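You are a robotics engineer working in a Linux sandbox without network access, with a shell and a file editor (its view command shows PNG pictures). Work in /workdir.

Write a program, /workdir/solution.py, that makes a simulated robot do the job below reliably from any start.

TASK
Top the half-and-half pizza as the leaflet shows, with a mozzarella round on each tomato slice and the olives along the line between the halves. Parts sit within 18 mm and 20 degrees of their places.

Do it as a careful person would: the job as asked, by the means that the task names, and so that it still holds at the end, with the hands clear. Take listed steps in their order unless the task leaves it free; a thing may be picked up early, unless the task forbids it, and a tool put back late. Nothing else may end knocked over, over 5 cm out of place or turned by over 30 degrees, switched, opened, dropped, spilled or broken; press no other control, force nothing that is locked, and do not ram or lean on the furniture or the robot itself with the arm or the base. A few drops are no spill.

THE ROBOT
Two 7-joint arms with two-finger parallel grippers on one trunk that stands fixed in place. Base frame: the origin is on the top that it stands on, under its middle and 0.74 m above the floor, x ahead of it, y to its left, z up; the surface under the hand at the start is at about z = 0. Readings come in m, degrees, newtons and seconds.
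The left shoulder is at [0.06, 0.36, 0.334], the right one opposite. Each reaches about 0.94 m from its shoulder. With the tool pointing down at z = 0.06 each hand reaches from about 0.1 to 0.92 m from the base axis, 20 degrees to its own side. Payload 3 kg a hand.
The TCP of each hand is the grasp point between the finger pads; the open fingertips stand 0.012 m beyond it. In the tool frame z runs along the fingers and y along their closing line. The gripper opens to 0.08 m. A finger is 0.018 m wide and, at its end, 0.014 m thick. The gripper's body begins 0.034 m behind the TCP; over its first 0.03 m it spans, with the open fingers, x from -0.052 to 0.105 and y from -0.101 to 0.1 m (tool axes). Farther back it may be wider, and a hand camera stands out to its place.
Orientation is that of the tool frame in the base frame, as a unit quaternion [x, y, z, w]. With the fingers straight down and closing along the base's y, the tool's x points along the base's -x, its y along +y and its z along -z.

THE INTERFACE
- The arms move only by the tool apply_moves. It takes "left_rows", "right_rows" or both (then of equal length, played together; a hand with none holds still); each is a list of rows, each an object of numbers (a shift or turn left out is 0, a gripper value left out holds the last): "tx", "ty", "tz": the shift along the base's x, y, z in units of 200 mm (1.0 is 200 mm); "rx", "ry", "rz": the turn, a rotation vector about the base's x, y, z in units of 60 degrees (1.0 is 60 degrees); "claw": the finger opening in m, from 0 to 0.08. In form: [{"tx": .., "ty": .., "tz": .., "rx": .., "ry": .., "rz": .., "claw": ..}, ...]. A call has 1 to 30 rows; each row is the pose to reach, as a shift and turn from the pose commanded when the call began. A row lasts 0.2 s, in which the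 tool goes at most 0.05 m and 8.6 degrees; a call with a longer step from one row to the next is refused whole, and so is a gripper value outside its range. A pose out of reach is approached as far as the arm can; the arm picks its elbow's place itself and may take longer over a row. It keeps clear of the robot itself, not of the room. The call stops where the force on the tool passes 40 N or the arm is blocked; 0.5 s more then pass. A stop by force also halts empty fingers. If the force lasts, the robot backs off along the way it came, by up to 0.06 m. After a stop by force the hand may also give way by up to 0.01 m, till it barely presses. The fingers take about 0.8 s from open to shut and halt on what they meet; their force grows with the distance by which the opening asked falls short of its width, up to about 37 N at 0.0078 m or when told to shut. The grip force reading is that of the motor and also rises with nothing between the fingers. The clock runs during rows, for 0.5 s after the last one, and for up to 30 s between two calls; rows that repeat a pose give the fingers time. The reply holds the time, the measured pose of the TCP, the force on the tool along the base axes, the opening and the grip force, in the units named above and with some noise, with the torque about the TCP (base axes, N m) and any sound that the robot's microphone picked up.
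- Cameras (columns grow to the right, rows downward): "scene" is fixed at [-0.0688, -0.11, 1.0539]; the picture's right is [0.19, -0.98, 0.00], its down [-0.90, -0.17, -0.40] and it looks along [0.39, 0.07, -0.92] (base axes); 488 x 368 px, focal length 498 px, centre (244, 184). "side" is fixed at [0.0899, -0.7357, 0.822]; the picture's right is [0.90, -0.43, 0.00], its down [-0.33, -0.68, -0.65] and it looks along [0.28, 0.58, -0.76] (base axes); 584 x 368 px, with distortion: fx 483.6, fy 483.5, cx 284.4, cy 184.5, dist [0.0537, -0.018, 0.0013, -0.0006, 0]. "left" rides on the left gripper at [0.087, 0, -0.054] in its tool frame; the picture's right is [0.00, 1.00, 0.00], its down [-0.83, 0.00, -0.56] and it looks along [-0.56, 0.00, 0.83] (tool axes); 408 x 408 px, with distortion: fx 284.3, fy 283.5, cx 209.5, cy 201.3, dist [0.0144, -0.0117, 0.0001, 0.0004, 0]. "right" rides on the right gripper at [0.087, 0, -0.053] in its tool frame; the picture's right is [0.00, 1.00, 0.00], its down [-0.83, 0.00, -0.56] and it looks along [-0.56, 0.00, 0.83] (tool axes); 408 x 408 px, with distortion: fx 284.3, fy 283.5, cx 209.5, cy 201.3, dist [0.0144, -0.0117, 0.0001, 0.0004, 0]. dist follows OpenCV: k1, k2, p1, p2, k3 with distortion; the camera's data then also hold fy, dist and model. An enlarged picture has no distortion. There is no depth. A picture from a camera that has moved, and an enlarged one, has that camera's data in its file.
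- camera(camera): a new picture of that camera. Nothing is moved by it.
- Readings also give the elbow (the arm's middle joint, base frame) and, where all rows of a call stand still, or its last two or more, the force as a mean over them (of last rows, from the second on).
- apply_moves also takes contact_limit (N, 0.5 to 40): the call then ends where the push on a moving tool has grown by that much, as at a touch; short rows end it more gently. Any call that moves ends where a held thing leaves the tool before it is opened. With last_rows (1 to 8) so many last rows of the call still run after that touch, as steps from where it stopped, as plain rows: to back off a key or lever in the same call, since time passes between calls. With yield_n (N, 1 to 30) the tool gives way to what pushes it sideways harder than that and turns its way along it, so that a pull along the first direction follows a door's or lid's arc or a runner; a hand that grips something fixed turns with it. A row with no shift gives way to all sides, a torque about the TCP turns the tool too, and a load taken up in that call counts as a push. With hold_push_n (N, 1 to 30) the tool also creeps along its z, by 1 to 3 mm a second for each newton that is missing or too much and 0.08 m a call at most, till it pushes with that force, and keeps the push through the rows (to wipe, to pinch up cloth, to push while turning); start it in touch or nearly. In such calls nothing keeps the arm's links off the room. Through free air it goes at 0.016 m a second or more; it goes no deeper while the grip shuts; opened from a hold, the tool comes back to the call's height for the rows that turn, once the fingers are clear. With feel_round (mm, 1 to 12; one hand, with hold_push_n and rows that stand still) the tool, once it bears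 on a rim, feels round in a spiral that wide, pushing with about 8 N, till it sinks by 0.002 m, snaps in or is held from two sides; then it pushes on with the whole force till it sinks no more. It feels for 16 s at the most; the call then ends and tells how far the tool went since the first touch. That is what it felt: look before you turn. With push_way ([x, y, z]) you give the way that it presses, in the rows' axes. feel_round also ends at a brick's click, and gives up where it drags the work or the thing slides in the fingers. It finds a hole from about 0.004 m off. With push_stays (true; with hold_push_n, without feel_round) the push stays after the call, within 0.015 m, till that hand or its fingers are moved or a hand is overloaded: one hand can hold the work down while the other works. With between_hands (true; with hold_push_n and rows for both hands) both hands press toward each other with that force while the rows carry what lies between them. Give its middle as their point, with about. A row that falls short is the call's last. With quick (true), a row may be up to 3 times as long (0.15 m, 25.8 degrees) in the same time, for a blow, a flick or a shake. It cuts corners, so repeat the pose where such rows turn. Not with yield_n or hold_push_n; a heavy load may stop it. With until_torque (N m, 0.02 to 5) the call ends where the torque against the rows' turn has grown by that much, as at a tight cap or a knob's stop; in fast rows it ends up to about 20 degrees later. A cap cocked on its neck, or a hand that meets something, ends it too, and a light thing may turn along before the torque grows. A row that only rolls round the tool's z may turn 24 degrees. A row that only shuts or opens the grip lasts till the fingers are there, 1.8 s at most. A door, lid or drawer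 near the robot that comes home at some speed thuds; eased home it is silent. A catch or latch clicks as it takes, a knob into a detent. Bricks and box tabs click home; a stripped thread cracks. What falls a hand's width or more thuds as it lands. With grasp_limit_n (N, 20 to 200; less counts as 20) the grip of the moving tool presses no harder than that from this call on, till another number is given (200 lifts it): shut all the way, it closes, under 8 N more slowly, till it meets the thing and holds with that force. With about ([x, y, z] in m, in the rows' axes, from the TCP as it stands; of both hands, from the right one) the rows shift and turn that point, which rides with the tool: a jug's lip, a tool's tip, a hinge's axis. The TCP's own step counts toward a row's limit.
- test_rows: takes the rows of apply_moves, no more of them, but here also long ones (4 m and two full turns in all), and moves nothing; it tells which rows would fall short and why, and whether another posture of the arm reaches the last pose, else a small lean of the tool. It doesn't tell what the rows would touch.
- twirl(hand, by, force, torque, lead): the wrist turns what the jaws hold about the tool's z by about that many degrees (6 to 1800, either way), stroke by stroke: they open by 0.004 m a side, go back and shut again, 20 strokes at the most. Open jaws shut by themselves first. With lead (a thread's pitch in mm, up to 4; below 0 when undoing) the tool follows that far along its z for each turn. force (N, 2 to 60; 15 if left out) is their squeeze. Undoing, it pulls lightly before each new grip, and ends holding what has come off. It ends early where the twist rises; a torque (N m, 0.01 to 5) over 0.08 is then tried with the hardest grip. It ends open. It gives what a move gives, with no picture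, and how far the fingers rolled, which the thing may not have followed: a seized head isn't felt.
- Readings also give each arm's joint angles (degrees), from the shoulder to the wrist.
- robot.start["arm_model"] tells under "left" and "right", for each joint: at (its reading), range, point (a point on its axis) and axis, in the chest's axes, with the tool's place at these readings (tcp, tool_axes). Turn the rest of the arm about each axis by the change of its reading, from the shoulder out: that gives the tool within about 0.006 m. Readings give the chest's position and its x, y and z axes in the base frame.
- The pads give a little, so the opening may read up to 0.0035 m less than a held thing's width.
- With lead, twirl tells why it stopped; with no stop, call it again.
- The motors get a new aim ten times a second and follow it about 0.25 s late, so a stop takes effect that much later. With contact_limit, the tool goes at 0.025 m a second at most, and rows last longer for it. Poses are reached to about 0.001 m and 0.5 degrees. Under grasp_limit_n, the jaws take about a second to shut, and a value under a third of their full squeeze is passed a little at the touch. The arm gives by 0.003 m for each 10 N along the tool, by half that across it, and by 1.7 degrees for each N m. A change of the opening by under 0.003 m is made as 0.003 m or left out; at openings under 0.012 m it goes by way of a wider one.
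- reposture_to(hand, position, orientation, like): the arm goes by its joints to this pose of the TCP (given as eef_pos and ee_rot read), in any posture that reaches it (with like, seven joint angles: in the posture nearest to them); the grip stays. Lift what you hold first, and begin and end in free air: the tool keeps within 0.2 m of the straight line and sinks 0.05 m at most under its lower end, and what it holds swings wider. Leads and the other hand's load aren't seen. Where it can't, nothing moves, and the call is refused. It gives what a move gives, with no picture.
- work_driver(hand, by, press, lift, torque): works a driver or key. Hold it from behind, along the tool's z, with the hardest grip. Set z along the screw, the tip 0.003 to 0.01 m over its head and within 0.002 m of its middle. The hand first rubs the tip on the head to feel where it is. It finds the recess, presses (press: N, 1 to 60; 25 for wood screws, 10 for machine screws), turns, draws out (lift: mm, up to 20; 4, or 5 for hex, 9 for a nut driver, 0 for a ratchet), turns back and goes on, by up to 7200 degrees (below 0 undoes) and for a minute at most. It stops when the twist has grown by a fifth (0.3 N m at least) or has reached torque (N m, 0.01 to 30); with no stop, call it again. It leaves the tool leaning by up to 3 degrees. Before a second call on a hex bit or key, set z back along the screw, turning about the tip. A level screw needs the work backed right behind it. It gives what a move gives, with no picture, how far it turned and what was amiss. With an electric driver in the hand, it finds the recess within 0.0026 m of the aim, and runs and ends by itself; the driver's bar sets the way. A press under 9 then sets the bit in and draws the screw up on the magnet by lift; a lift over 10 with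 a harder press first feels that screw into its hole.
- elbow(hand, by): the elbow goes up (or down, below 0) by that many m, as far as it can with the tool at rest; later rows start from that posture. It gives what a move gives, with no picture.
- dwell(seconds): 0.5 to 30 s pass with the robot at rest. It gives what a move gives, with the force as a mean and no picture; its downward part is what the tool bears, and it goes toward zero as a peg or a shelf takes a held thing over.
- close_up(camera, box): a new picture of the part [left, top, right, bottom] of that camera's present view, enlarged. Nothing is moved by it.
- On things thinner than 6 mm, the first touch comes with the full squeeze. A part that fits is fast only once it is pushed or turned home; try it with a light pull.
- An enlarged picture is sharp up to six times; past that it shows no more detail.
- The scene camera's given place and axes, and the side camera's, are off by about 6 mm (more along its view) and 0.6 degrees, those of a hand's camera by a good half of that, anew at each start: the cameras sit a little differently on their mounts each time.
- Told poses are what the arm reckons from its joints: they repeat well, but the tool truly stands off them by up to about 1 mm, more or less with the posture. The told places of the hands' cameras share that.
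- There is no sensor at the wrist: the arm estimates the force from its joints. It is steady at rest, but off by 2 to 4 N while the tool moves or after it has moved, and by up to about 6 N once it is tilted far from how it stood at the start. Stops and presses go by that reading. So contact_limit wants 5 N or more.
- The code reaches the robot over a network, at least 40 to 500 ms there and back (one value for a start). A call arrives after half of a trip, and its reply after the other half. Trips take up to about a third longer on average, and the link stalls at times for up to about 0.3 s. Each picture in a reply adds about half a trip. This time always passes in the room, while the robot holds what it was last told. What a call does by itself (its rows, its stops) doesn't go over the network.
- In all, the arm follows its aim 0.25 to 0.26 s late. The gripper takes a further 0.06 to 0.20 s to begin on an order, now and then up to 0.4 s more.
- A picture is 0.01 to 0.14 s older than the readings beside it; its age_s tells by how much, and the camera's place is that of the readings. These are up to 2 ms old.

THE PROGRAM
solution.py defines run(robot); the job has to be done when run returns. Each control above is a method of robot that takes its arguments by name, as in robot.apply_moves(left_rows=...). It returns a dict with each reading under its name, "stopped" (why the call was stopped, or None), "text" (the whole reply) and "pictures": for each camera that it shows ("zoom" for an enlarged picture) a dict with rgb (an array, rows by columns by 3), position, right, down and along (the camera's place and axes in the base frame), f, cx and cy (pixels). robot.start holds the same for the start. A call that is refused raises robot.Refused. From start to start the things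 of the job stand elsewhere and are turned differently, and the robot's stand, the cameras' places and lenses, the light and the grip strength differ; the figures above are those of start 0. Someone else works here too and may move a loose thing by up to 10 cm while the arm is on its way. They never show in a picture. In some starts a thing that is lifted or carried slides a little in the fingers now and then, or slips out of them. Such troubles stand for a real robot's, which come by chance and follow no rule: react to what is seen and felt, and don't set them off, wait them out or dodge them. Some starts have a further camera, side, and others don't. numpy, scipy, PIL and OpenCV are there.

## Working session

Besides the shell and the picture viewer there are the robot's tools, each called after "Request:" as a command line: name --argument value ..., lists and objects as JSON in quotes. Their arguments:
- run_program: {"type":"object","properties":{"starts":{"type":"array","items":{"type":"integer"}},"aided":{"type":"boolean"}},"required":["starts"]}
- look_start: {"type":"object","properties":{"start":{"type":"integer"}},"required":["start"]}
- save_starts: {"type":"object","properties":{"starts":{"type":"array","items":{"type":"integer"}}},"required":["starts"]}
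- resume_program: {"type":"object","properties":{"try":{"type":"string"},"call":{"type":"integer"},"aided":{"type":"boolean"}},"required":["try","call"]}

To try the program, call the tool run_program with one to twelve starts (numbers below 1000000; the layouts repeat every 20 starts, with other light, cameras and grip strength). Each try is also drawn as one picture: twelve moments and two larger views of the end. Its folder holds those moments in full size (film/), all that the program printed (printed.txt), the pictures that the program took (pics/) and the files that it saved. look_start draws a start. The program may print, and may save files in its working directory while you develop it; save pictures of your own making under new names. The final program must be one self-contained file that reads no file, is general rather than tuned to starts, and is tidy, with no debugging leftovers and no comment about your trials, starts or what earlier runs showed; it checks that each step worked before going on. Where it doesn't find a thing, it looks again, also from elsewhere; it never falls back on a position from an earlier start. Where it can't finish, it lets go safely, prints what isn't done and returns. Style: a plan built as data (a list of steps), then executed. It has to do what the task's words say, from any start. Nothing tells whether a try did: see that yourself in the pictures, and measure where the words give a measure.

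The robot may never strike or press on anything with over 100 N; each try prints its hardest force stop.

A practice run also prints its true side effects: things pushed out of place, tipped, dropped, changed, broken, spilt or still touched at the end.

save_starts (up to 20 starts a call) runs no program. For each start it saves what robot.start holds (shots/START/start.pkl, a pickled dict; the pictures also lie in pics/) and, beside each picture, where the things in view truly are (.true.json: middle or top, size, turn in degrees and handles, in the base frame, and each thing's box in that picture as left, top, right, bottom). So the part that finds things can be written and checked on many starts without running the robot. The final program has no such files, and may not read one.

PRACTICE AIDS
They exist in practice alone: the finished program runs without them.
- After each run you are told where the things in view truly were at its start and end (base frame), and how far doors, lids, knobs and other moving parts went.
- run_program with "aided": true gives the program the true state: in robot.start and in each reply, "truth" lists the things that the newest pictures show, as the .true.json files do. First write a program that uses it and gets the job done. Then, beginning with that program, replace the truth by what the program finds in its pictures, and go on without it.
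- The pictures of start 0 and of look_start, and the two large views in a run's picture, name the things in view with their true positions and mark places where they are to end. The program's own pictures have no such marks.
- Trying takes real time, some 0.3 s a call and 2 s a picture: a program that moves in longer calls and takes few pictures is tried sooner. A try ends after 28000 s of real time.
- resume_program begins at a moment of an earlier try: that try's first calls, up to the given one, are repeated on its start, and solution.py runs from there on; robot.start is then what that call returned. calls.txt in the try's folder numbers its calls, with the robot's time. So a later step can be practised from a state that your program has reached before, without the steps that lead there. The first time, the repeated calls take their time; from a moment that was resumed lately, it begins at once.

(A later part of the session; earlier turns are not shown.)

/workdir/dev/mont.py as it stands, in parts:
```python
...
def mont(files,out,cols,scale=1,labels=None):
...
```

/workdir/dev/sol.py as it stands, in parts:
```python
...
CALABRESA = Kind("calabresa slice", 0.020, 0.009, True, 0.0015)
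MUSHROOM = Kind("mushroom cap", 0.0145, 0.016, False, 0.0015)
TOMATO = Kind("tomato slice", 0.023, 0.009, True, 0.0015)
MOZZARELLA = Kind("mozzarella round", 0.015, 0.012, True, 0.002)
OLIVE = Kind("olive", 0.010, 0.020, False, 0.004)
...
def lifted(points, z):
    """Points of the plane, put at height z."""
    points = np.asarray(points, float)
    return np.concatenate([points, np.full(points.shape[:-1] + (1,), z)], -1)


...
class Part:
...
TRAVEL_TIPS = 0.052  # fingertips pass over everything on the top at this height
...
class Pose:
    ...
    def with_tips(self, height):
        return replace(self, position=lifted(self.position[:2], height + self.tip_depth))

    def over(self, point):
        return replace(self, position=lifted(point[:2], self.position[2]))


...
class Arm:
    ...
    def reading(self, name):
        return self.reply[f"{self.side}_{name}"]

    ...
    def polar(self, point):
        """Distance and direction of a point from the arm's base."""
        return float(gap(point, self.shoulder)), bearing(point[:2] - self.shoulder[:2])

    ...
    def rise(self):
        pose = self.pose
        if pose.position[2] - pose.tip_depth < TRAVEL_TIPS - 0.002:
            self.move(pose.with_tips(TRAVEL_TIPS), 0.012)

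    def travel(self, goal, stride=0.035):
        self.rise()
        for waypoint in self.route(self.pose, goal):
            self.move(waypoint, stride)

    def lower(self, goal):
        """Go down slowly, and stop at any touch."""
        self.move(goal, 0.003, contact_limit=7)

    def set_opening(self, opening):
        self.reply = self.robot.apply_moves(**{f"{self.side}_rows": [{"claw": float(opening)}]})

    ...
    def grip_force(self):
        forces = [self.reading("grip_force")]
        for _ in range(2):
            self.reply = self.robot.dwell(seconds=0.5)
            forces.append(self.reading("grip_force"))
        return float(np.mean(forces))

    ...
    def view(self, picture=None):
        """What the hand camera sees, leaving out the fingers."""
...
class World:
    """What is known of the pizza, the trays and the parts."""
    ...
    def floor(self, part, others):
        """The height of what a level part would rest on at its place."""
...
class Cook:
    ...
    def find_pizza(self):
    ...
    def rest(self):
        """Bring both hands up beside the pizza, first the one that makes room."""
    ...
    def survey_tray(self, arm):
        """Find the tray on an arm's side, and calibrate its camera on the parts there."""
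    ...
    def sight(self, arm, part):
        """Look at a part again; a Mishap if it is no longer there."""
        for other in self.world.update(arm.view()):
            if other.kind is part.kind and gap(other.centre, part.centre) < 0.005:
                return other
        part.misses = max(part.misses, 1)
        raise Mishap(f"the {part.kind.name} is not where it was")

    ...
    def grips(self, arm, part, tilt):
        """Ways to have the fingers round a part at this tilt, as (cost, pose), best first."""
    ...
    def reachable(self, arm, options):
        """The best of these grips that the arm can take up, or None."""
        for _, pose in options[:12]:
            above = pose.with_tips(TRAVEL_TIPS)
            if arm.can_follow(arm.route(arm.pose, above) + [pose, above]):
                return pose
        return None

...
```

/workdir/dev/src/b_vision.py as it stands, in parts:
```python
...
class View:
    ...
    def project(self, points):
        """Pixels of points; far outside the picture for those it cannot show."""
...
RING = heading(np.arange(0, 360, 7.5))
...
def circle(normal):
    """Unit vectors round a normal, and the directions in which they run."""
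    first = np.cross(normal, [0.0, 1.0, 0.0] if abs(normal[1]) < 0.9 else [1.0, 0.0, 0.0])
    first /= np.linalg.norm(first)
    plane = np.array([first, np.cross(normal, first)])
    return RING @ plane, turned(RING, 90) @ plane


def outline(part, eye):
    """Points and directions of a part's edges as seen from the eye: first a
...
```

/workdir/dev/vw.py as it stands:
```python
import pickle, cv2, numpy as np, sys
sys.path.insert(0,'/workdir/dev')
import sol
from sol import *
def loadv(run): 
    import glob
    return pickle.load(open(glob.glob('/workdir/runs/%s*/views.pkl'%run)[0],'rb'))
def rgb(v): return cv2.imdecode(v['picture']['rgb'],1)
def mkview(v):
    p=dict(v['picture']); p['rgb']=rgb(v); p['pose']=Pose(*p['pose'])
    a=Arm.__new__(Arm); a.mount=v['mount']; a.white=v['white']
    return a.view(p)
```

```bash
cd /workdir; L=runs/016_start0/log.txt; grep ^A $L | cut -c3- | sed 's/drift//' | paste - - - | cut -c1-150; grep ^B $L | awk '{printf "%s ",$4}'; echo; grep ^C $L
```

```text
30.00 k -8 d 0.3 -> 22.00 22.00  0.00	22.00 k 6 d 0.0 -> 28.00 28.00  0.00	28.00 k -4 d 0.0 -> 24.00 24.00  0.00
24.00 k 3 d 0.0 -> 27.00 27.00  0.00	27.00 k -4 d -0.3 -> 23.00 23.00  0.00	23.00 k 6 d -0.3 -> 29.00 29.00  0.00
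29.00 k -6 d 0.3 -> 23.00 23.00  0.00	23.00 k 8 d -0.3 -> 31.00 31.00  0.00	31.00 k -6 d 0.3 -> 25.00 25.00  0.00
25.00 k 6 d -0.3 -> 31.00 31.00  0.00	31.00 k -4 d -0.3 -> 27.00 27.00  0.00	27.00 k -7 d 0.0 -> 20.00 20.00  0.00
20.00 k 5 d -0.3 -> 25.00 25.00  0.00	25.00 k 6 d 0.0 -> 31.00 31.00  0.00	31.00 k -7 d -0.3 -> 24.00 24.00  0.00
24.00 k 8 d 0.0 -> 32.00 32.00  0.00	32.00 k -3 d -0.3 -> 29.00 29.00  0.00	29.00 k -3 d 0.3 -> 26.00 26.00  0.00
26.00 k 3 d 0.0 -> 29.00 29.00  0.00	29.00 k -5 d 0.3 -> 24.00 24.00  0.00	24.00 k 5 d 0.0 -> 29.00 29.00  0.00
29.00 k -3 d 0.0 -> 26.00 26.00  0.00	26.00 k 3 d -0.3 -> 29.00 29.00  0.00	29.00 k -6 d 0.3 -> 23.00 23.00  0.00
23.00 k 4 d 0.3 -> 27.00 27.00  0.00	27.00 k -7 d 0.3 -> 20.00 20.00  0.00	20.00 k 5 d -0.3 -> 25.00 25.00  0.00
25.00 k 7 d -0.3 -> 32.00 32.00  0.00	32.00 k -5 d -0.3 -> 27.00 27.00  0.00	27.00 k -8 d 0.3 -> 19.00 19.00  0.00
19.00 k 8 d -0.3 -> 27.00 27.00  0.00	27.00 k -7 d 0.3 -> 20.00 20.00  0.00	20.00 k 8 d 0.0 -> 28.00 28.00  0.00
28.00 k -6 d -0.3 -> 22.00 22.00  0.00	22.00 k 8 d 0.3 -> 30.00 30.00  0.00	30.00 k -5 d 0.0 -> 25.00 25.00  0.00
25.00 k 5 d 0.3 -> 30.00 30.00  0.00	30.00 k -7 d -0.3 -> 23.00 23.00  0.00	23.00 k 3 d -0.3 -> 26.00 26.00  0.00
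26.00 k 6 d 0.3 -> 32.00 32.00  0.00	32.00 k -7 d 0.3 -> 25.00 25.00  0.00	25.00 k 4 d 0.0 -> 29.00 29.00  0.00
29.00 k -7 d 0.3 -> 22.00 22.00  0.00	22.00 k 6 d 0.3 -> 28.00 28.00  0.00	28.00 k -7 d 0.3 -> 21.00 21.00  0.00
21.00 k 4 d -0.3 -> 25.00 25.00  0.00	25.00 k 4 d 0.0 -> 29.00 29.00  0.00	29.00 k -7 d 0.3 -> 22.00 22.00  0.00
22.00 k 3 d 0.0 -> 25.00 25.00  0.00	25.00 k 5 d -0.3 -> 30.00 30.00  0.00	30.00 k -5 d -0.3 -> 25.00 25.00  0.00
25.00 k 4 d 0.0 -> 29.00 29.00  0.00	29.00 k -7 d -0.3 -> 22.00 22.00  0.00	22.00 k 3 d 0.0 -> 25.00 25.00  0.00
25.00 k 7 d 0.3 -> 32.00 32.00  0.00	32.00 k -6 d 0.0 -> 26.00 26.00  0.00	26.00 k 8 d 0.3 -> 34.00 34.00  0.00
34.00 k -8 d -0.3 -> 26.00 26.00  0.00	26.00 k 7 d 0.0 -> 33.00 33.00  0.00	33.00 k -7 d 0.0 -> 26.00 26.00  0.00
26.00 26.00 26.00 26.00 26.00 26.00 26.00 26.00 26.00 26.00 26.00 26.00 26.00 26.00 26.00 26.00 26.00 26.00 26.00 26.00 
C 28.00 d 0.4 -> 0.00 0.00
C 28.00 d 0.6 -> 0.00 0.00
C 28.00 d 0.8 -> 0.00 0.00
C 28.00 d 0.9 -> 0.00 0.00
C 28.00 d 1.0 -> 0.00 0.00
C 28.00 d 1.1 -> 0.00 0.00
C 28.00 d 1.3 -> 0.00 0.00
C 28.00 d 1.6 -> 0.00 0.00
C 28.00 d 2.0 -> -3.00 -3.00
C 28.00 d 2.6 -> -3.00 -3.00
```

```bash
cd /workdir/dev; python3 -c "
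from vw import *
V=loadv('015')
print([(v['call'],round(v['picture']['opening']*1000,1)) for v in V[:76] if v['tag']=='sight'])
"; grep -v NOTE ../runs/015_start0/log.txt | grep -E 'STEP|force' | cut -c1-34 | awk '/STEP/{printf "\n%s ",$2} /force/{printf "(%s %s) ",$2,$4}' | head -22; ls /workdir/dev; sed -n 520,545p ../runs/015_start0/calls.txt | cut -c1-150
```

```text
[(64, 78.0), (67, 48.0), (92, 78.0), (95, 48.0), (125, 78.0), (128, 48.0), (153, 78.0), (156, 48.0), (182, 78.0), (185, 37.2), (208, 78.0), (211, 36.5), (235, 77.5), (238, 37.5), (265, 78.0), (268, 54.0), (291, 78.0), (294, 54.0), (317, 78.0), (320, 54.0), (344, 78.0), (347, 54.0), (376, 78.0), (379, 38.0), (402, 77.7), (405, 37.7), (432, 78.0), (435, 38.0), (459, 77.7), (462, 37.7), (486, 77.5), (489, 28.5), (512, 78.0), (515, 27.8), (551, 77.7), (554, 27.8), (585, 78.0), (588, 28.0)]

calabresa (0.53 39.3) (0.57 39.0) (0.60 39.0) 
calabresa (0.20 39.0) (0.43 38.2) (0.50 38.2) (0.27 38.2) 
calabresa (0.37 39.0) (0.50 39.0) (0.37 39.0) 
calabresa (0.33 39.0) (0.27 39.0) (0.30 39.0) 
mushroom (0.90 28.5) (0.97 28.5) (0.67 28.5) 
mushroom (0.57 28.8) (0.33 28.8) (0.63 28.8) 
mushroom (0.43 28.8) (0.33 28.8) (0.43 28.8) 
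tomato (0.67 45.2) (0.50 45.2) (0.43 45.2) 
tomato (0.87 45.2) (0.87 45.2) (0.47 45.2) 
tomato (0.33 45.0) (0.53 45.0) (0.67 45.0) 
tomato (0.00 45.0) (0.67 44.0) (0.53 44.0) (0.30 44.0) 
mozzarella (1.07 29.3) (1.00 29.3) (1.20 29.3) 
mozzarella (0.10 29.7) (5.27 27.5) (5.43 27.5) (5.53 27.5) 
mozzarella (1.33 29.3) (1.10 29.3) (1.30 29.3) 
mozzarella (4.57 28.3) (4.67 28.3) (4.87 28.3) 
olive (0.57 19.8) (0.87 19.8) (0.87 19.8) 
olive (0.07 19.8) (0.03 18.5) (0.03 17.5) (1.70 16.8) (1.27 16.8) (1.20 16.8) 
olive (0.37 20.0) (0.10 19.8) 
olive 
olive (0.73 19.0) (0.40 19.0) (0.17 19.0) 
olive 
build.sh
cal0.pkl
calib_test.py
coarse.py
exp1.py
leaf_rect.png
leafcmp.py
leafplane.py
lib.py
m1.png
m2.png
mont.py
reg.py
sol.py
src
t1.py
vis.py
vw.py
520 712.2 s apply_moves
521 714.0 s apply_moves
522 715.2 s dwell
523 716.4 s dwell
524 717.4 s apply_moves
525 718.5 s apply_moves
526 719.7 s dwell
527 720.9 s dwell
528 721.9 s apply_moves
529 723.0 s apply_moves
530 724.2 s dwell
531 725.4 s dwell
532 727.0 s apply_moves
533 728.2 s dwell
534 729.4 s dwell
535 729.6 s test_rows
536 733.7 s apply_moves
537 734.8 s dwell
538 736.0 s dwell
539 738.9 s apply_moves
540 740.0 s apply_moves
541 741.6 s apply_moves
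542 743.1 s apply_moves
543 743.3 s camera
544 744.5 s test_rows
545 744.7 s test_rows
```

```bash
cd /workdir/runs; for r in 011_start0 011_start16 012_start16 013_start16 014_start0; do echo == $r; wc -l $r/printed.txt $r/log.txt 2>/dev/null | head -2; done; cut -c1-200 013_start16/printed.txt | head -40; sed -n '/^def run/,$p' 013_start16/solution.py | tail -40
```

```text
== 011_start0
  15 011_start0/printed.txt
  15 total
== 011_start16
  15 011_start16/printed.txt
  15 total
== 012_start16
0 012_start16/printed.txt
0 total
== 013_start16
   0 013_start16/printed.txt
  69 013_start16/log.txt
== 014_start0
   0 014_start0/printed.txt
  19 014_start0/log.txt
def run(robot):
    A=Arms(robot)
    T=robot.start['truth']
    A.go(left=([0.45,0.33,0.2],ori(0,0)),right=([0.45,-0.36,0.2],ori(0,0)))
    A.go(left=([0.45,0.33,0.2],ori(0,0)),claw=0.03,extra=2)
    robot.close_up(camera='left',box=[130,260,290,380])
    out=[]
    for name,h,w,up,ds in [('calabresa slice','left',40,0.0015,[0.7,0.7,0.7]),('mushroom cap','left',29,0.0015,[0.7,0.7,0.7]),('tomato slice','right',46,0.0015,[0.7,0.7,0.7]),('mozzarella round','right',30,0.002,[0.7,0.7,0.7]),('black olive','right',20,0.002,[0.7])]:
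      for k,d in enumerate(ds):
        R=ori(0)
        def go(xy,z,**k): return A.go(**{h:([xy[0],xy[1],z],R)},**k)
        def where(p):
            c=[t for t in robot.camera(camera=h)['truth'] if t['name']==name]; return min(c,key=lambda t:np.linalg.norm(np.array(t['centre'])-p))
        p=np.array(sorted([t for t in T if t['name']==name],key=lambda t:-t['centre'][0])[k]['centre'])
        go(p,0.04,claw=(w+8)/1000,extra=1)
        t=where(p); p=np.array(t['centre'])
        if k==0: out.append(str(t))
        p=p+[[0,0.004,-0.004][k],0,0]
        go(p,0.04)
        z=0.004+0.012+up
        go(p,z,step=0.01,extra=1)
        s='%s %d:'%(name[:4],k)
        for dd in (d,d,d+0.8,d+0.8):
            t0=A.last['clock']
            r=go(p,z,claw=(w-dd)/1000); s+='\n   ask -%.1f %.1fs'%(dd,r['clock']-t0)
            for i in range(6):
                s+=' %.1f/%.1f'%(r[h+'_gripper_width']*1000-w,r[h+'_grip_force']); r=robot.dwell(seconds=0.5 if i<3 else 3)
            t=where(p); s+='  '+str(np.round((np.array(t['centre'])-p)*1000))+str(t.get('size'))
            if k==0: robot.close_up(camera=h,box=[110,220,310,370])
            go(p,z,claw=(w+4)/1000)
        out.append(s)
        go(p,0.05,step=0.02)
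    open('log.txt','w').write('\n'.join(out))
```

```bash
cd /workdir/runs; grep -v "^{" 013_start16/log.txt | sed 's/  */ /g; s/\[[^]]*\]None//' | cut -c1-100 | awk 'NR>15' ; cut -c1-220 014_start0/log.txt
```

```text
mush 0:
 ask -0.7 0.9s -0.2/0.0 -0.2/0.1 -0.2/0.0 -0.2/0.0 -0.2/0.1 -0.2/0.1 [0. 0. 0.][0.029, 0.029, 0.016]
 ask -0.7 0.9s -0.2/0.0 -0.2/0.1 -0.2/0.2 -0.2/0.1 -0.2/0.0 -0.2/0.0 [0. 0. 0.][0.029, 0.029, 0.016]
 ask -1.5 1.2s -2.1/4.8 -2.1/4.4 -2.1/4.7 -2.1/4.8 -2.1/4.7 -2.1/4.5 [0. 0. 0.][0.029, 0.029, 0.016]
 ask -1.5 1.2s -2.1/5.2 -2.1/4.7 -2.1/4.3 -2.1/3.5 -2.1/4.7 -2.1/4.2 [0. 0. 0.][0.029, 0.029, 0.016]
mush 1:
 ask -0.7 0.9s -0.7/1.1 -0.7/0.8 -0.7/1.4 -0.7/1.4 -0.7/1.0 -0.7/0.8 [-4. 0. 0.][0.029, 0.029, 0.016
 ask -0.7 0.9s -0.4/0.7 -0.4/0.6 -0.4/0.5 -0.4/1.0 -0.4/0.8 -0.4/0.5 [-4. 0. 0.][0.029, 0.029, 0.016
 ask -1.5 0.9s -0.9/2.0 -0.9/1.6 -0.9/1.9 -0.9/1.7 -0.9/2.0 -0.9/1.6 [-4. 0. 0.][0.029, 0.029, 0.016
 ask -1.5 1.0s -1.1/2.2 -1.1/2.1 -1.1/1.3 -1.1/2.1 -1.1/2.2 -1.1/2.4 [-4. 0. 0.][0.029, 0.029, 0.016
mush 2:
 ask -0.7 1.0s -0.7/1.3 -0.7/1.1 -0.7/1.3 -0.7/1.5 -0.7/1.4 -0.7/1.0 [4. 0. 0.][0.029, 0.029, 0.016]
 ask -0.7 1.0s -0.7/0.3 -0.7/0.1 -0.7/0.6 -0.7/0.5 -0.7/0.2 -0.7/0.3 [4. 0. 0.][0.029, 0.029, 0.016]
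 ask -1.5 1.0s -1.3/0.9 -1.3/0.8 -1.3/1.7 -1.3/0.5 -1.3/0.8 -1.3/0.9 [4. 0. 0.][0.029, 0.029, 0.016]
 ask -1.5 1.1s -2.1/4.1 -2.1/4.7 -2.1/4.5 -2.1/5.1 -2.1/4.5 -2.1/4.0 [4. 0. 0.][0.029, 0.029, 0.016]
toma 0:
 ask -0.7 1.0s -0.6/1.1 -0.6/1.3 -0.6/0.8 -0.6/0.5 -0.6/0.3 -0.6/0.7 [0. 0. 0.][0.046, 0.045, 0.009]
 ask -0.7 1.0s -0.6/0.3 -0.6/0.0 -0.6/0.3 -0.6/0.2 -0.6/0.1 -0.6/0.8 [0. 0. 0.][0.046, 0.045, 0.009]
 ask -1.5 1.0s -1.3/0.8 -1.3/1.1 -1.3/1.6 -1.3/0.6 -1.3/1.2 -1.3/1.2 [0. 0. 0.][0.046, 0.045, 0.009]
 ask -1.5 1.0s -3.2/2.2 -0.4/0.0 -0.4/0.0 -0.4/0.0 -0.4/0.1 -0.4/0.0 [0. 0. 0.][0.046, 0.045, 0.009]
toma 1:
 ask -0.7 1.0s -0.4/0.0 -0.4/0.0 -0.4/0.1 -0.4/0.1 -0.4/0.0 -0.4/0.1 [-4. 0. 0.][0.046, 0.045, 0.009
 ask -0.7 1.0s -0.4/0.0 -0.4/0.2 -0.4/0.2 -0.4/0.0 -0.4/0.0 -0.4/0.1 [-4. 0. 0.][0.046, 0.045, 0.009
 ask -1.5 1.0s -3.4/1.5 -0.2/0.1 -0.2/0.0 -0.2/0.1 -0.2/0.0 -0.2/0.0 [-4. 0. 0.][0.046, 0.045, 0.009
 ask -1.5 1.2s -3.6/0.5 -0.4/0.0 -0.4/0.1 -0.4/0.1 -0.4/0.1 -0.4/0.1 [-4. 0. 0.][0.046, 0.045, 0.009
toma 2:
 ask -0.7 0.9s -0.4/0.2 -0.4/0.1 -0.4/0.1 -0.4/0.1 -0.4/0.1 -0.4/0.0 [4. 0. 0.][0.046, 0.045, 0.009]
 ask -0.7 1.0s -0.4/0.2 -0.4/0.1 -0.4/0.1 -0.4/0.0 -0.4/0.1 -0.4/0.1 [4. 0. 0.][0.046, 0.045, 0.009]
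 ask -1.5 1.0s -1.1/1.7 -1.1/1.3 -1.1/1.0 -1.1/1.2 -1.1/1.1 -1.1/1.4 [4. 0. 0.][0.046, 0.045, 0.009]
 ask -1.5 1.2s -3.4/0.6 -0.4/0.1 -0.4/0.0 -0.4/0.0 -0.4/0.0 -0.4/0.1 [4. 0. 0.][0.046, 0.045, 0.009]
mozz 0:
 ask -0.7 5.6s -0.4/0.1 -0.4/0.1 -0.4/0.0 -0.4/1.2 -0.4/0.0 -0.4/0.1 [0. 0. 0.][0.03, 0.029, 0.012]
 ask -0.7 1.0s -0.4/0.2 -0.4/0.1 -0.4/0.1 -0.4/0.1 -0.4/0.0 -0.4/0.1 [0. 0. 0.][0.03, 0.029, 0.012]
 ask -1.5 1.0s -2.1/5.5 -2.1/5.4 -2.1/5.1 -2.1/5.6 -2.1/5.3 -2.1/5.0 [0. 0. 0.][0.03, 0.029, 0.012]
 ask -1.5 1.2s -2.1/4.7 -2.1/4.9 -2.1/4.4 -2.1/4.6 -2.1/4.8 -2.1/4.7 [0. 0. 0.][0.03, 0.029, 0.012]
mozz 1:
 ask -0.7 1.0s -0.6/1.0 -0.6/1.4 -0.6/0.8 -0.6/1.6 -0.6/1.2 -0.6/1.4 [-4. 0. 0.][0.03, 0.029, 0.012]
 ask -0.7 1.0s -0.6/0.4 -0.6/0.7 -0.6/0.1 -0.6/0.0 -0.6/0.5 -0.6/0.1 [-4. 0. 0.][0.03, 0.029, 0.012]
 ask -1.5 1.0s -1.0/1.1 -1.0/1.1 -1.0/1.4 -1.0/1.1 -1.0/1.7 -1.0/1.4 [-4. 0. 0.][0.03, 0.029, 0.012]
 ask -1.5 1.2s -2.1/5.0 -2.1/5.2 -2.1/4.6 -2.1/5.0 -2.1/4.7 -2.1/4.6 [-4. 0. 0.][0.03, 0.029, 0.012]
mozz 2:
 ask -0.7 1.1s -0.6/1.6 -0.6/0.9 -0.6/1.0 -0.6/1.3 -0.6/1.6 -0.6/1.4 [4. 0. 0.][0.03, 0.029, 0.012]
 ask -0.7 0.9s -0.4/0.5 -0.6/0.4 -0.6/0.6 -0.6/1.2 -0.6/0.3 -0.6/0.5 [4. 0. 0.][0.03, 0.029, 0.012]
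 ask -1.5 0.9s -0.8/2.3 -0.8/1.8 -0.8/1.1 -0.8/2.0 -0.8/2.1 -0.8/1.7 [4. 0. 0.][0.03, 0.029, 0.012]
 ask -1.5 1.0s -1.0/2.2 -1.0/2.6 -1.0/2.2 -1.0/3.1 -1.0/2.9 -1.0/2.3 [4. 0. 0.][0.03, 0.029, 0.012]
blac 0:
 ask -0.7 1.0s -0.7/2.1 -0.7/1.1 -0.7/1.5 -0.7/0.9 -0.7/1.2 -0.7/1.6 [-1. 0. 0.][0.02, 0.02, 0.02]
 ask -0.7 1.0s -0.3/1.2 -0.3/1.2 -0.3/0.4 -0.3/1.0 -0.3/0.7 -0.3/0.8 [-1. 0. 0.][0.02, 0.02, 0.02]
 ask -1.5 1.1s -4.2/18.7 -4.5/18.1 -4.5/18.8 -4.5/18.6 -4.5/17.9 -4.5/18.8 [-1. 0. 0.][0.02, 0.02, 0
 ask -1.5 0.9s -1.3/0.1 -1.3/0.0 -1.3/0.0 -1.3/0.1 -1.3/0.1 -1.3/0.1 [-1. 0. 0.][0.02, 0.02, 0.02]
crust, outer face at r: 90:21.4(0N) 112:21.6(0N) 116:21.0(3N) 120:21.4(1N) 124:21.7(0N) 128:25.3(1N) 132:27.9(-0N) 136:28.9(1N) 142:29.1(3N) 150:27.9(2N)
crust from outside, inner face at r: 140:27.7(-0N) 144:25.1(0N) 148:12.2(1N) 152:12.2(0N)
sauce side: 60:21.1(2N) 116:21.3(4N) 120:20.9(9N) 124:23.0(1N) 128:26.2(2N) 132:27.7(0N)
tray: 250:12.2(-0N) 260:12.4(1N) 270:12.3(2N) 280:12.5(-0N) 290:12.3(2N) 300:4.2(0N) 310:4.1(0N)
width 0.0798
az -40 tilt 20:  -75:195b -60:175j -45:170j -30:175b 0:185b 30:175b 45:170j 60:180b 75:195b
az -40 tilt 25:  -75:195b -60:180b -45:155j -30:170b 0:180b 30:170b 45:155j 60:170b 75:195b
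az -40 tilt 30:  -75:190b -60:170b -45:150b -30:160b 0:165b 30:160b 45:150b 60:165b 75:190b
az -40 tilt 35:  -75:190b -60:165b -45:145b -30:150b 0:155b 30:155b 45:145b 60:165b 75:190b
az -40 tilt 40:  -75:185b -60:160b -45:140b -30:145b 0:145b 30:145b 45:140b 60:160b 75:185b
az 0 tilt 20:  -75:195b -60:185b -45:170j -30:170b 0:180b 30:175b 45:170j 60:175j 75:195b
az 0 tilt 25:  -75:195b -60:180b -45:155j -30:165b 0:170b 30:165b 45:155j 60:165j 75:190b
az 0 tilt 30:  -75:190b -60:170b -45:145b -30:160b 0:160b 30:160b 45:150b 60:160b 75:185b
az 0 tilt 35:  -75:190b -60:165b -45:145b -30:150b 0:150b 30:150b 45:145b 60:160b 75:185b
az 0 tilt 40:  -75:185b -60:160b -45:135b -30:140b 0:145b 30:145b 45:140b 60:155b 75:180b
az 40 tilt 20:  -75:190b -60:185b -45:170j -30:165j 0:175b 30:170b 45:170j 60:175j 75:185b
az 40 tilt 25:  -75:190b -60:170b -45:155j -30:160b 0:165b 30:160b 45:155j 60:165j 75:185b
az 40 tilt 30:  -75:185b -60:165b -45:140b -30:150b 0:155b 30:155b 45:145b 60:155b 75:180b
az 40 tilt 35:  -75:185b -60:160b -45:135b -30:145b 0:145b 30:145b 45:140b 60:150b 75:180b
az 40 tilt 40:  -75:180b -60:160b -45:130b -30:135b 0:140b 30:140b 45:135b 60:145b 75:175b
```

```bash
cd /workdir/dev; cat > exp2.py <<'E'

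def run(robot):
    cook = Cook(robot); out=[]
    cook.world = w = World(cook.find_pizza()); cook.rest()
    for arm in cook.arms: cook.survey_tray(arm)
    rng=np.random.default_rng(0)
    try:
      for kind,n,gaps in ((CALABRESA,2,[1.5]*3),(MUSHROOM,2,[1.5]*3),(TOMATO,2,[1.5]*3),(MOZZARELLA,3,[2]*3),(OLIVE,3,[2,3,4,5,6,4])):
        parts=[p for p in w.parts if p.kind is kind]
        arm=cook.left if parts[0].centre[1]>w.pizza.centre[1] else cook.right
        parts=sorted(parts,key=lambda p:-arm.polar(p.centre)[0])[:n]
        W=lambda: arm.reading('gripper_width')
        for k,part in enumerate(parts):
            pose=cook.reachable(arm,cook.grips(arm,part,[0,25,15][k]))
            if pose is None: continue
            arm.travel(pose.with_tips(TRAVEL_TIPS))
            try: part=cook.sight(arm,part)
            except Mishap: out.append('moved'); continue
            pose=pose.over(part.centre); wd=2*kind.radius
            s='%s tilt %d:'%(kind.name[:4],pose.tilt)
            for g in gaps:
                arm.rise(); arm.set_opening(0.078); arm.set_opening(0.02); arm.set_opening(wd+0.008)
                arm.lower(pose.with_tips(part.foot+g/1000))
                steps=np.floor((W()-(wd-0.0016))/0.001)
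                real=W()-steps*0.001
                arm.set_opening(real+0.003); m0=W()
                arm.set_opening(m0-0.0021); m1=W(); f=arm.grip_force()
                s+='  g%.0f real %.2f(%.2f) -> %.2f %.2f %.1fN'%(g,(real-wd)*1e3,(m0-0.003-wd)*1e3,(m1-wd)*1e3,(W()-wd)*1e3,f)
                arm.set_opening(wd+0.005)
            out.append(s); arm.rise()
    except Exception as e:
        import traceback; out.append(traceback.format_exc())
    open('log.txt','w').write('\n'.join(out)+'\n')
E
cat sol.py exp2.py > ../solution.py
```

```text
(no output)
```

Request:
run_program --starts '[1,3]'

```text
start 1: the program ran to its end; ended at 786 s after 553 calls; force stops 0; side effects: none; picture: runs/017_start1/film.png
truly, at the start (base frame, m): calabresa slice middle [0.251, 0.383, 0.009], turned -179.0 degrees; calabresa slice middle [0.316, 0.374, 0.009], turned -119.0 degrees; calabresa slice middle [0.374, 0.364, 0.009], turned -103.0 degrees; calabresa slice middle [0.439, 0.357, 0.009], turned -132.0 degrees; mushroom cap middle [0.261, 0.283, 0.012], turned -168.0 degrees; mushroom cap middle [0.332, 0.27, 0.012], turned 4.0 degrees; mushroom cap middle [0.398, 0.26, 0.012], turned 22.0 degrees; tomato slice middle [0.265, -0.377, 0.009], turned 139.0 degrees; tomato slice middle [0.326, -0.37, 0.009], turned -155.0 degrees; tomato slice middle [0.385, -0.365, 0.009], turned -78.0 degrees; tomato slice middle [0.449, -0.362, 0.009], turned -105.0 degrees; mozzarella round middle [0.26, -0.316, 0.01], turned -64.0 degrees; mozzarella round middle [0.323, -0.312, 0.01], turned -145.0 degrees; mozzarella round middle [0.384, -0.307, 0.01], turned 77.0 degrees; mozzarella round middle [0.446, -0.302, 0.01], turned 6.0 degrees;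 black olive middle [0.287, -0.259, 0.014], turned -127.0 degrees
truly, at the end (base frame, m): calabresa slice middle [0.251, 0.383, 0.009], turned -179.0 degrees; calabresa slice middle [0.316, 0.374, 0.009], turned -119.0 degrees; calabresa slice middle [0.374, 0.365, 0.009], turned -103.0 degrees; calabresa slice middle [0.439, 0.358, 0.009], turned -131.0 degrees; mushroom cap middle [0.261, 0.283, 0.012], turned -168.0 degrees; mushroom cap middle [0.332, 0.269, 0.012], turned 5.0 degrees; mushroom cap middle [0.398, 0.261, 0.012], turned 23.0 degrees; tomato slice middle [0.265, -0.377, 0.009], turned 139.0 degrees; tomato slice middle [0.326, -0.37, 0.009], turned -155.0 degrees; tomato slice middle [0.385, -0.365, 0.009], turned -79.0 degrees; tomato slice middle [0.449, -0.362, 0.009], turned -105.0 degrees; mozzarella round middle [0.26, -0.316, 0.01], turned -64.0 degrees; mozzarella round middle [0.322, -0.313, 0.01], turned -145.0 degrees; mozzarella round middle [0.384, -0.307, 0.01], turned 77.0 degrees; mozzarella round middle [0.446, -0.302, 0.01], turned 6.0 degrees; black olive middle [0.287, -0.26, 0.014], turned -129.0 degrees

start 3: the program ran to its end; ended at 620 s after 433 calls; force stops 0; side effects: none; picture: runs/017_start3/film.png
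truly, at the start (base frame, m): calabresa slice middle [0.255, 0.565, 0.009], turned -173.0 degrees; calabresa slice middle [0.32, 0.563, 0.009], turned -112.0 degrees; calabresa slice middle [0.379, 0.561, 0.009], turned -97.0 degrees; calabresa slice middle [0.444, 0.56, 0.009], turned -126.0 degrees; mushroom cap middle [0.275, 0.466, 0.012], turned -162.0 degrees; mushroom cap middle [0.347, 0.462, 0.012], turned 11.0 degrees; mushroom cap middle [0.414, 0.459, 0.012], turned 29.0 degrees; tomato slice middle [0.191, -0.182, 0.009], turned 149.0 degrees; tomato slice middle [0.25, -0.164, 0.009], turned -145.0 degrees; tomato slice middle [0.307, -0.149, 0.009], turned -68.0 degrees; tomato slice middle [0.369, -0.135, 0.009], turned -94.0 degrees; mozzarella round middle [0.175, -0.123, 0.01], turned -53.0 degrees; mozzarella round middle [0.236, -0.108, 0.01], turned -135.0 degrees; mozzarella round middle [0.295, -0.092, 0.01], turned 87.0 degrees; mozzarella round middle [0.356, -0.076, 0.01], turned 16.0 degrees; black olive middle [0.191, -0.063, 0.014], turned -117.0 degrees
truly, at the end (base frame, m): calabresa slice middle [0.255, 0.565, 0.009], turned -173.0 degrees; calabresa slice middle [0.32, 0.563, 0.009], turned -112.0 degrees; calabresa slice middle [0.379, 0.561, 0.009], turned -97.0 degrees; calabresa slice middle [0.444, 0.561, 0.009], turned -126.0 degrees; mushroom cap middle [0.275, 0.466, 0.012], turned -162.0 degrees; mushroom cap middle [0.347, 0.462, 0.012], turned 11.0 degrees; mushroom cap middle [0.413, 0.461, 0.012], turned 29.0 degrees; tomato slice middle [0.191, -0.182, 0.009], turned 149.0 degrees; tomato slice middle [0.25, -0.164, 0.009], turned -145.0 degrees; tomato slice middle [0.307, -0.149, 0.009], turned -68.0 degrees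; tomato slice middle [0.369, -0.135, 0.009], turned -94.0 degrees; mozzarella round middle [0.175, -0.123, 0.01], turned -53.0 degrees; mozzarella round middle [0.236, -0.108, 0.01], turned -135.0 degrees; mozzarella round middle [0.296, -0.093, 0.01], turned 87.0 degrees; mozzarella round middle [0.356, -0.076, 0.01], turned 16.0 degrees; black olive middle [0.192, -0.063, 0.014], turned -117.0 degrees
```

```bash
cd /workdir/runs; for r in 017_start1 017_start3; do sed 's/ real / /g; s/ -> / >/g' $r/log.txt | cut -c1-260; echo; done
```

```text
cala tilt 0:  g2 -0.80(-0.70) >-0.70 -0.70 0.5N  g2 -1.20(-1.10) >-1.00 -1.00 0.4N  g2 -1.40(-1.40) >-1.10 -1.10 1.1N
cala tilt 25:  g2 -1.40(-1.40) >-1.30 -1.30 0.5N  g2 -0.90(-0.90) >-0.70 -0.70 0.3N  g2 -0.60(-0.70) >-0.70 -0.70 0.1N
mush tilt 0:  g2 -1.10(-1.10) >-0.80 -0.80 0.9N  g2 -0.70(-0.70) >-0.40 -0.40 0.5N  g2 -1.30(-1.40) >-1.10 -1.10 1.2N
mush tilt 25:  g2 -1.30(-1.30) >-1.10 -1.10 0.8N  g2 -1.10(-1.10) >-0.90 -0.90 0.5N  g2 -1.60(-1.40) >-1.20 -1.20 0.7N
toma tilt 0:  g2 -0.90(-0.90) >-0.80 -0.80 0.8N  g2 -0.70(-0.60) >-0.50 -0.50 0.5N  g2 -1.40(-1.40) >-1.10 -1.10 0.9N
toma tilt 25:  g2 -0.80(-0.80) >-0.60 -0.60 0.5N  g2 -1.00(-1.00) >-0.90 -0.80 0.4N  g2 -1.50(-1.50) >-1.40 -1.40 0.6N
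mozz tilt 0:  g2 -1.00(-1.10) >-0.70 -0.70 1.1N  g2 -1.20(-1.10) >-0.70 -0.70 1.0N  g2 -0.60(-0.60) >-0.40 -0.40 0.6N
mozz tilt 25:  g2 -1.50(-1.50) >-1.00 -1.00 1.9N  g2 -0.80(-0.80) >-0.60 -0.60 1.0N  g2 -1.00(-1.10) >-0.70 -0.70 1.0N
mozz tilt 15:  g2 -1.00(-1.00) >-0.70 -0.70 1.1N  g2 -0.60(-0.60) >-0.40 -0.40 0.6N  g2 -1.30(-1.30) >-0.90 -0.90 1.4N
oliv tilt 0:  g2 -1.30(-1.30) >-0.80 -0.80 2.0N  g3 -0.80(-0.80) >-0.50 -0.50 1.3N  g4 -0.80(-0.80) >-0.50 -0.50 1.3N  g5 -0.70(-0.60) >-0.50 -0.50 0.9N  g6 -0.90(-0.90) >-0.50 -0.50 1.4N  g4 -1.50(-1.50) >-0.90 -0.90 2.3N
oliv tilt 25:  g2 -0.70(-0.60) >-0.60 -0.60 0.0N  g3 -1.30(-1.30) >-1.10 -1.10 0.4N  g4 -0.70(-0.60) >-0.80 -0.80 0.0N  g5 -1.10(-1.00) >-1.00 -1.00 0.0N  g6 -1.40(-1.40) >-1.30 -1.30 0.3N  g4 -1.30(-1.30) >-1.30 -1.30 0.0N
oliv tilt 15:  g2 -0.70(-0.60) >-0.60 -0.60 0.1N  g3 -1.40(-1.40) >-1.10 -1.10 1.0N  g4 -0.70(-0.60) >-0.60 -0.60 0.1N  g5 -0.70(-0.60) >-0.60 -0.60 0.0N  g6 -0.80(-0.80) >-0.80 -0.80 0.0N  g4 -1.20(-1.20) >-1.00 -1.00 0.7N

cala tilt 0:  g2 -0.80(-0.80) >-0.40 -0.40 0.5N  g2 -0.80(-0.80) >-0.50 -0.50 0.5N  g2 -1.20(-1.20) >-1.00 -1.00 0.7N
cala tilt 25:  g2 -0.90(-0.90) >-0.60 -0.60 0.2N  g2 -0.90(-0.90) >-0.80 -0.80 0.2N  g2 -1.40(-1.40) >-1.20 -1.20 0.4N
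mush tilt 0:  g2 -1.20(-1.20) >-0.70 -0.70 1.1N  g2 -1.60(-1.60) >-0.90 -0.90 1.6N  g2 -1.00(-1.00) >-0.60 -0.40 1.0N
mush tilt 25:  g2 -1.60(-1.60) >-1.00 -1.00 1.3N  g2 -1.30(-1.30) >-0.80 -0.80 1.0N  g2 -1.40(-1.40) >-0.90 -0.90 1.5N
toma tilt 0:  g2 -0.80(-0.80) >-0.40 -0.40 0.6N  g2 -0.60(-0.60) >-0.40 -0.40 0.4N  g2 -1.50(-1.50) >-1.20 -1.20 0.6N
toma tilt 25:  g2 -0.90(-0.90) >-0.60 -0.60 0.4N  g2 -0.80(-0.80) >-0.60 -0.60 0.6N  g2 -0.80(-0.80) >-0.60 -0.60 0.5N
mozz tilt 25:  g2 -1.50(-1.60) >-0.80 -0.80 1.6N  g2 -1.10(-1.10) >-0.60 -0.60 1.1N  g2 -0.70(-0.70) >-0.40 -0.40 0.6N
mozz tilt 15:  g2 -1.40(-1.40) >-0.70 -0.70 1.5N  g2 -0.80(-0.80) >-0.50 -0.50 1.0N  g2 -0.60(-0.60) >-0.20 -0.20 0.6N
oliv tilt 0:  g2 -0.90(-0.90) >-0.40 -0.40 1.4N  g3 -0.80(-0.80) >-0.40 -0.40 0.7N  g4 -1.40(-1.50) >-0.70 -0.70 1.7N  g5 -0.70(-0.70) >-0.30 -0.30 1.0N  g6 -1.40(-1.50) >-0.70 -0.70 1.4N  g4 -1.20(-1.20) >-0.60 -0.60 1.4N
moved
oliv tilt 15:  g2 -1.30(-1.30) >-0.60 -0.60 1.4N  g3 -1.20(-1.20) >-0.60 -0.60 1.5N  g4 -0.90(-0.90) >-0.40 -0.40 1.1N  g5 -1.20(-1.20) >-0.60 -0.60 1.2N  g6 -0.70(-0.70) >-0.40 -0.40 0.7N  g4 -1.60(-1.60) >-0.70 -0.70 2.3N
```

```bash
cd /workdir/dev; python3 -c "
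from vw import *; from mont import mont
V=loadv('015')
ims=[]
for i in (28,29,31,32,67,3):
    v=V[i]; view=mkview(v)
    ms=[t for t in v['truth'] if 'mushroom' in t['name']]
    ms.sort(key=lambda t:np.linalg.norm(view.project(np.array([t['centre']]))[0]-[204,230]))
    p=Part(MUSHROOM,np.array(ms[0]['centre']))
    c=view.project(p.centre[None])[0]; o=view.project(outline(p,view.eye)[0]); r=int(np.abs(o-c).max()*1.5)
    M=np.float32([[150/r,0,150-c[0]*150/r],[0,150/r,150-c[1]*150/r]])
    im=cv2.warpAffine(rgb(v),M,(300,300),flags=cv2.INTER_CUBIC); im=np.uint8(255*(im/255.)**0.7)
    for q in o[::2]: cv2.circle(im,tuple(int(round(x)) for x in M@[*q,1]),1,(0,255,0),-1)
    base=lifted(p.centre[:2]+0.0145*RING,p.foot)
    for q in view.project(base)[::2]: cv2.circle(im,tuple(int(round(x)) for x in M@[*q,1]),1,(0,0,255),-1)
    s=view.eye-p.centre; print(i,v['tag'],np.round(p.centre,4),'elev',round(np.degrees(np.arcsin(s[2]/np.linalg.norm(s)))))
    ims.append(im)
mont(ims,'/tmp/m.png',6,0.85)
"
```

```text
28 sight [0.409 0.192 0.012] elev 50
29 sight [0.409 0.192 0.012] elev 43
31 sight [0.378 0.233 0.012] elev 50
32 sight [0.378 0.233 0.012] elev 43
67 lay [ 0.342 -0.063  0.029] elev 40
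3 visit [0.342 0.189 0.012] elev 73
```

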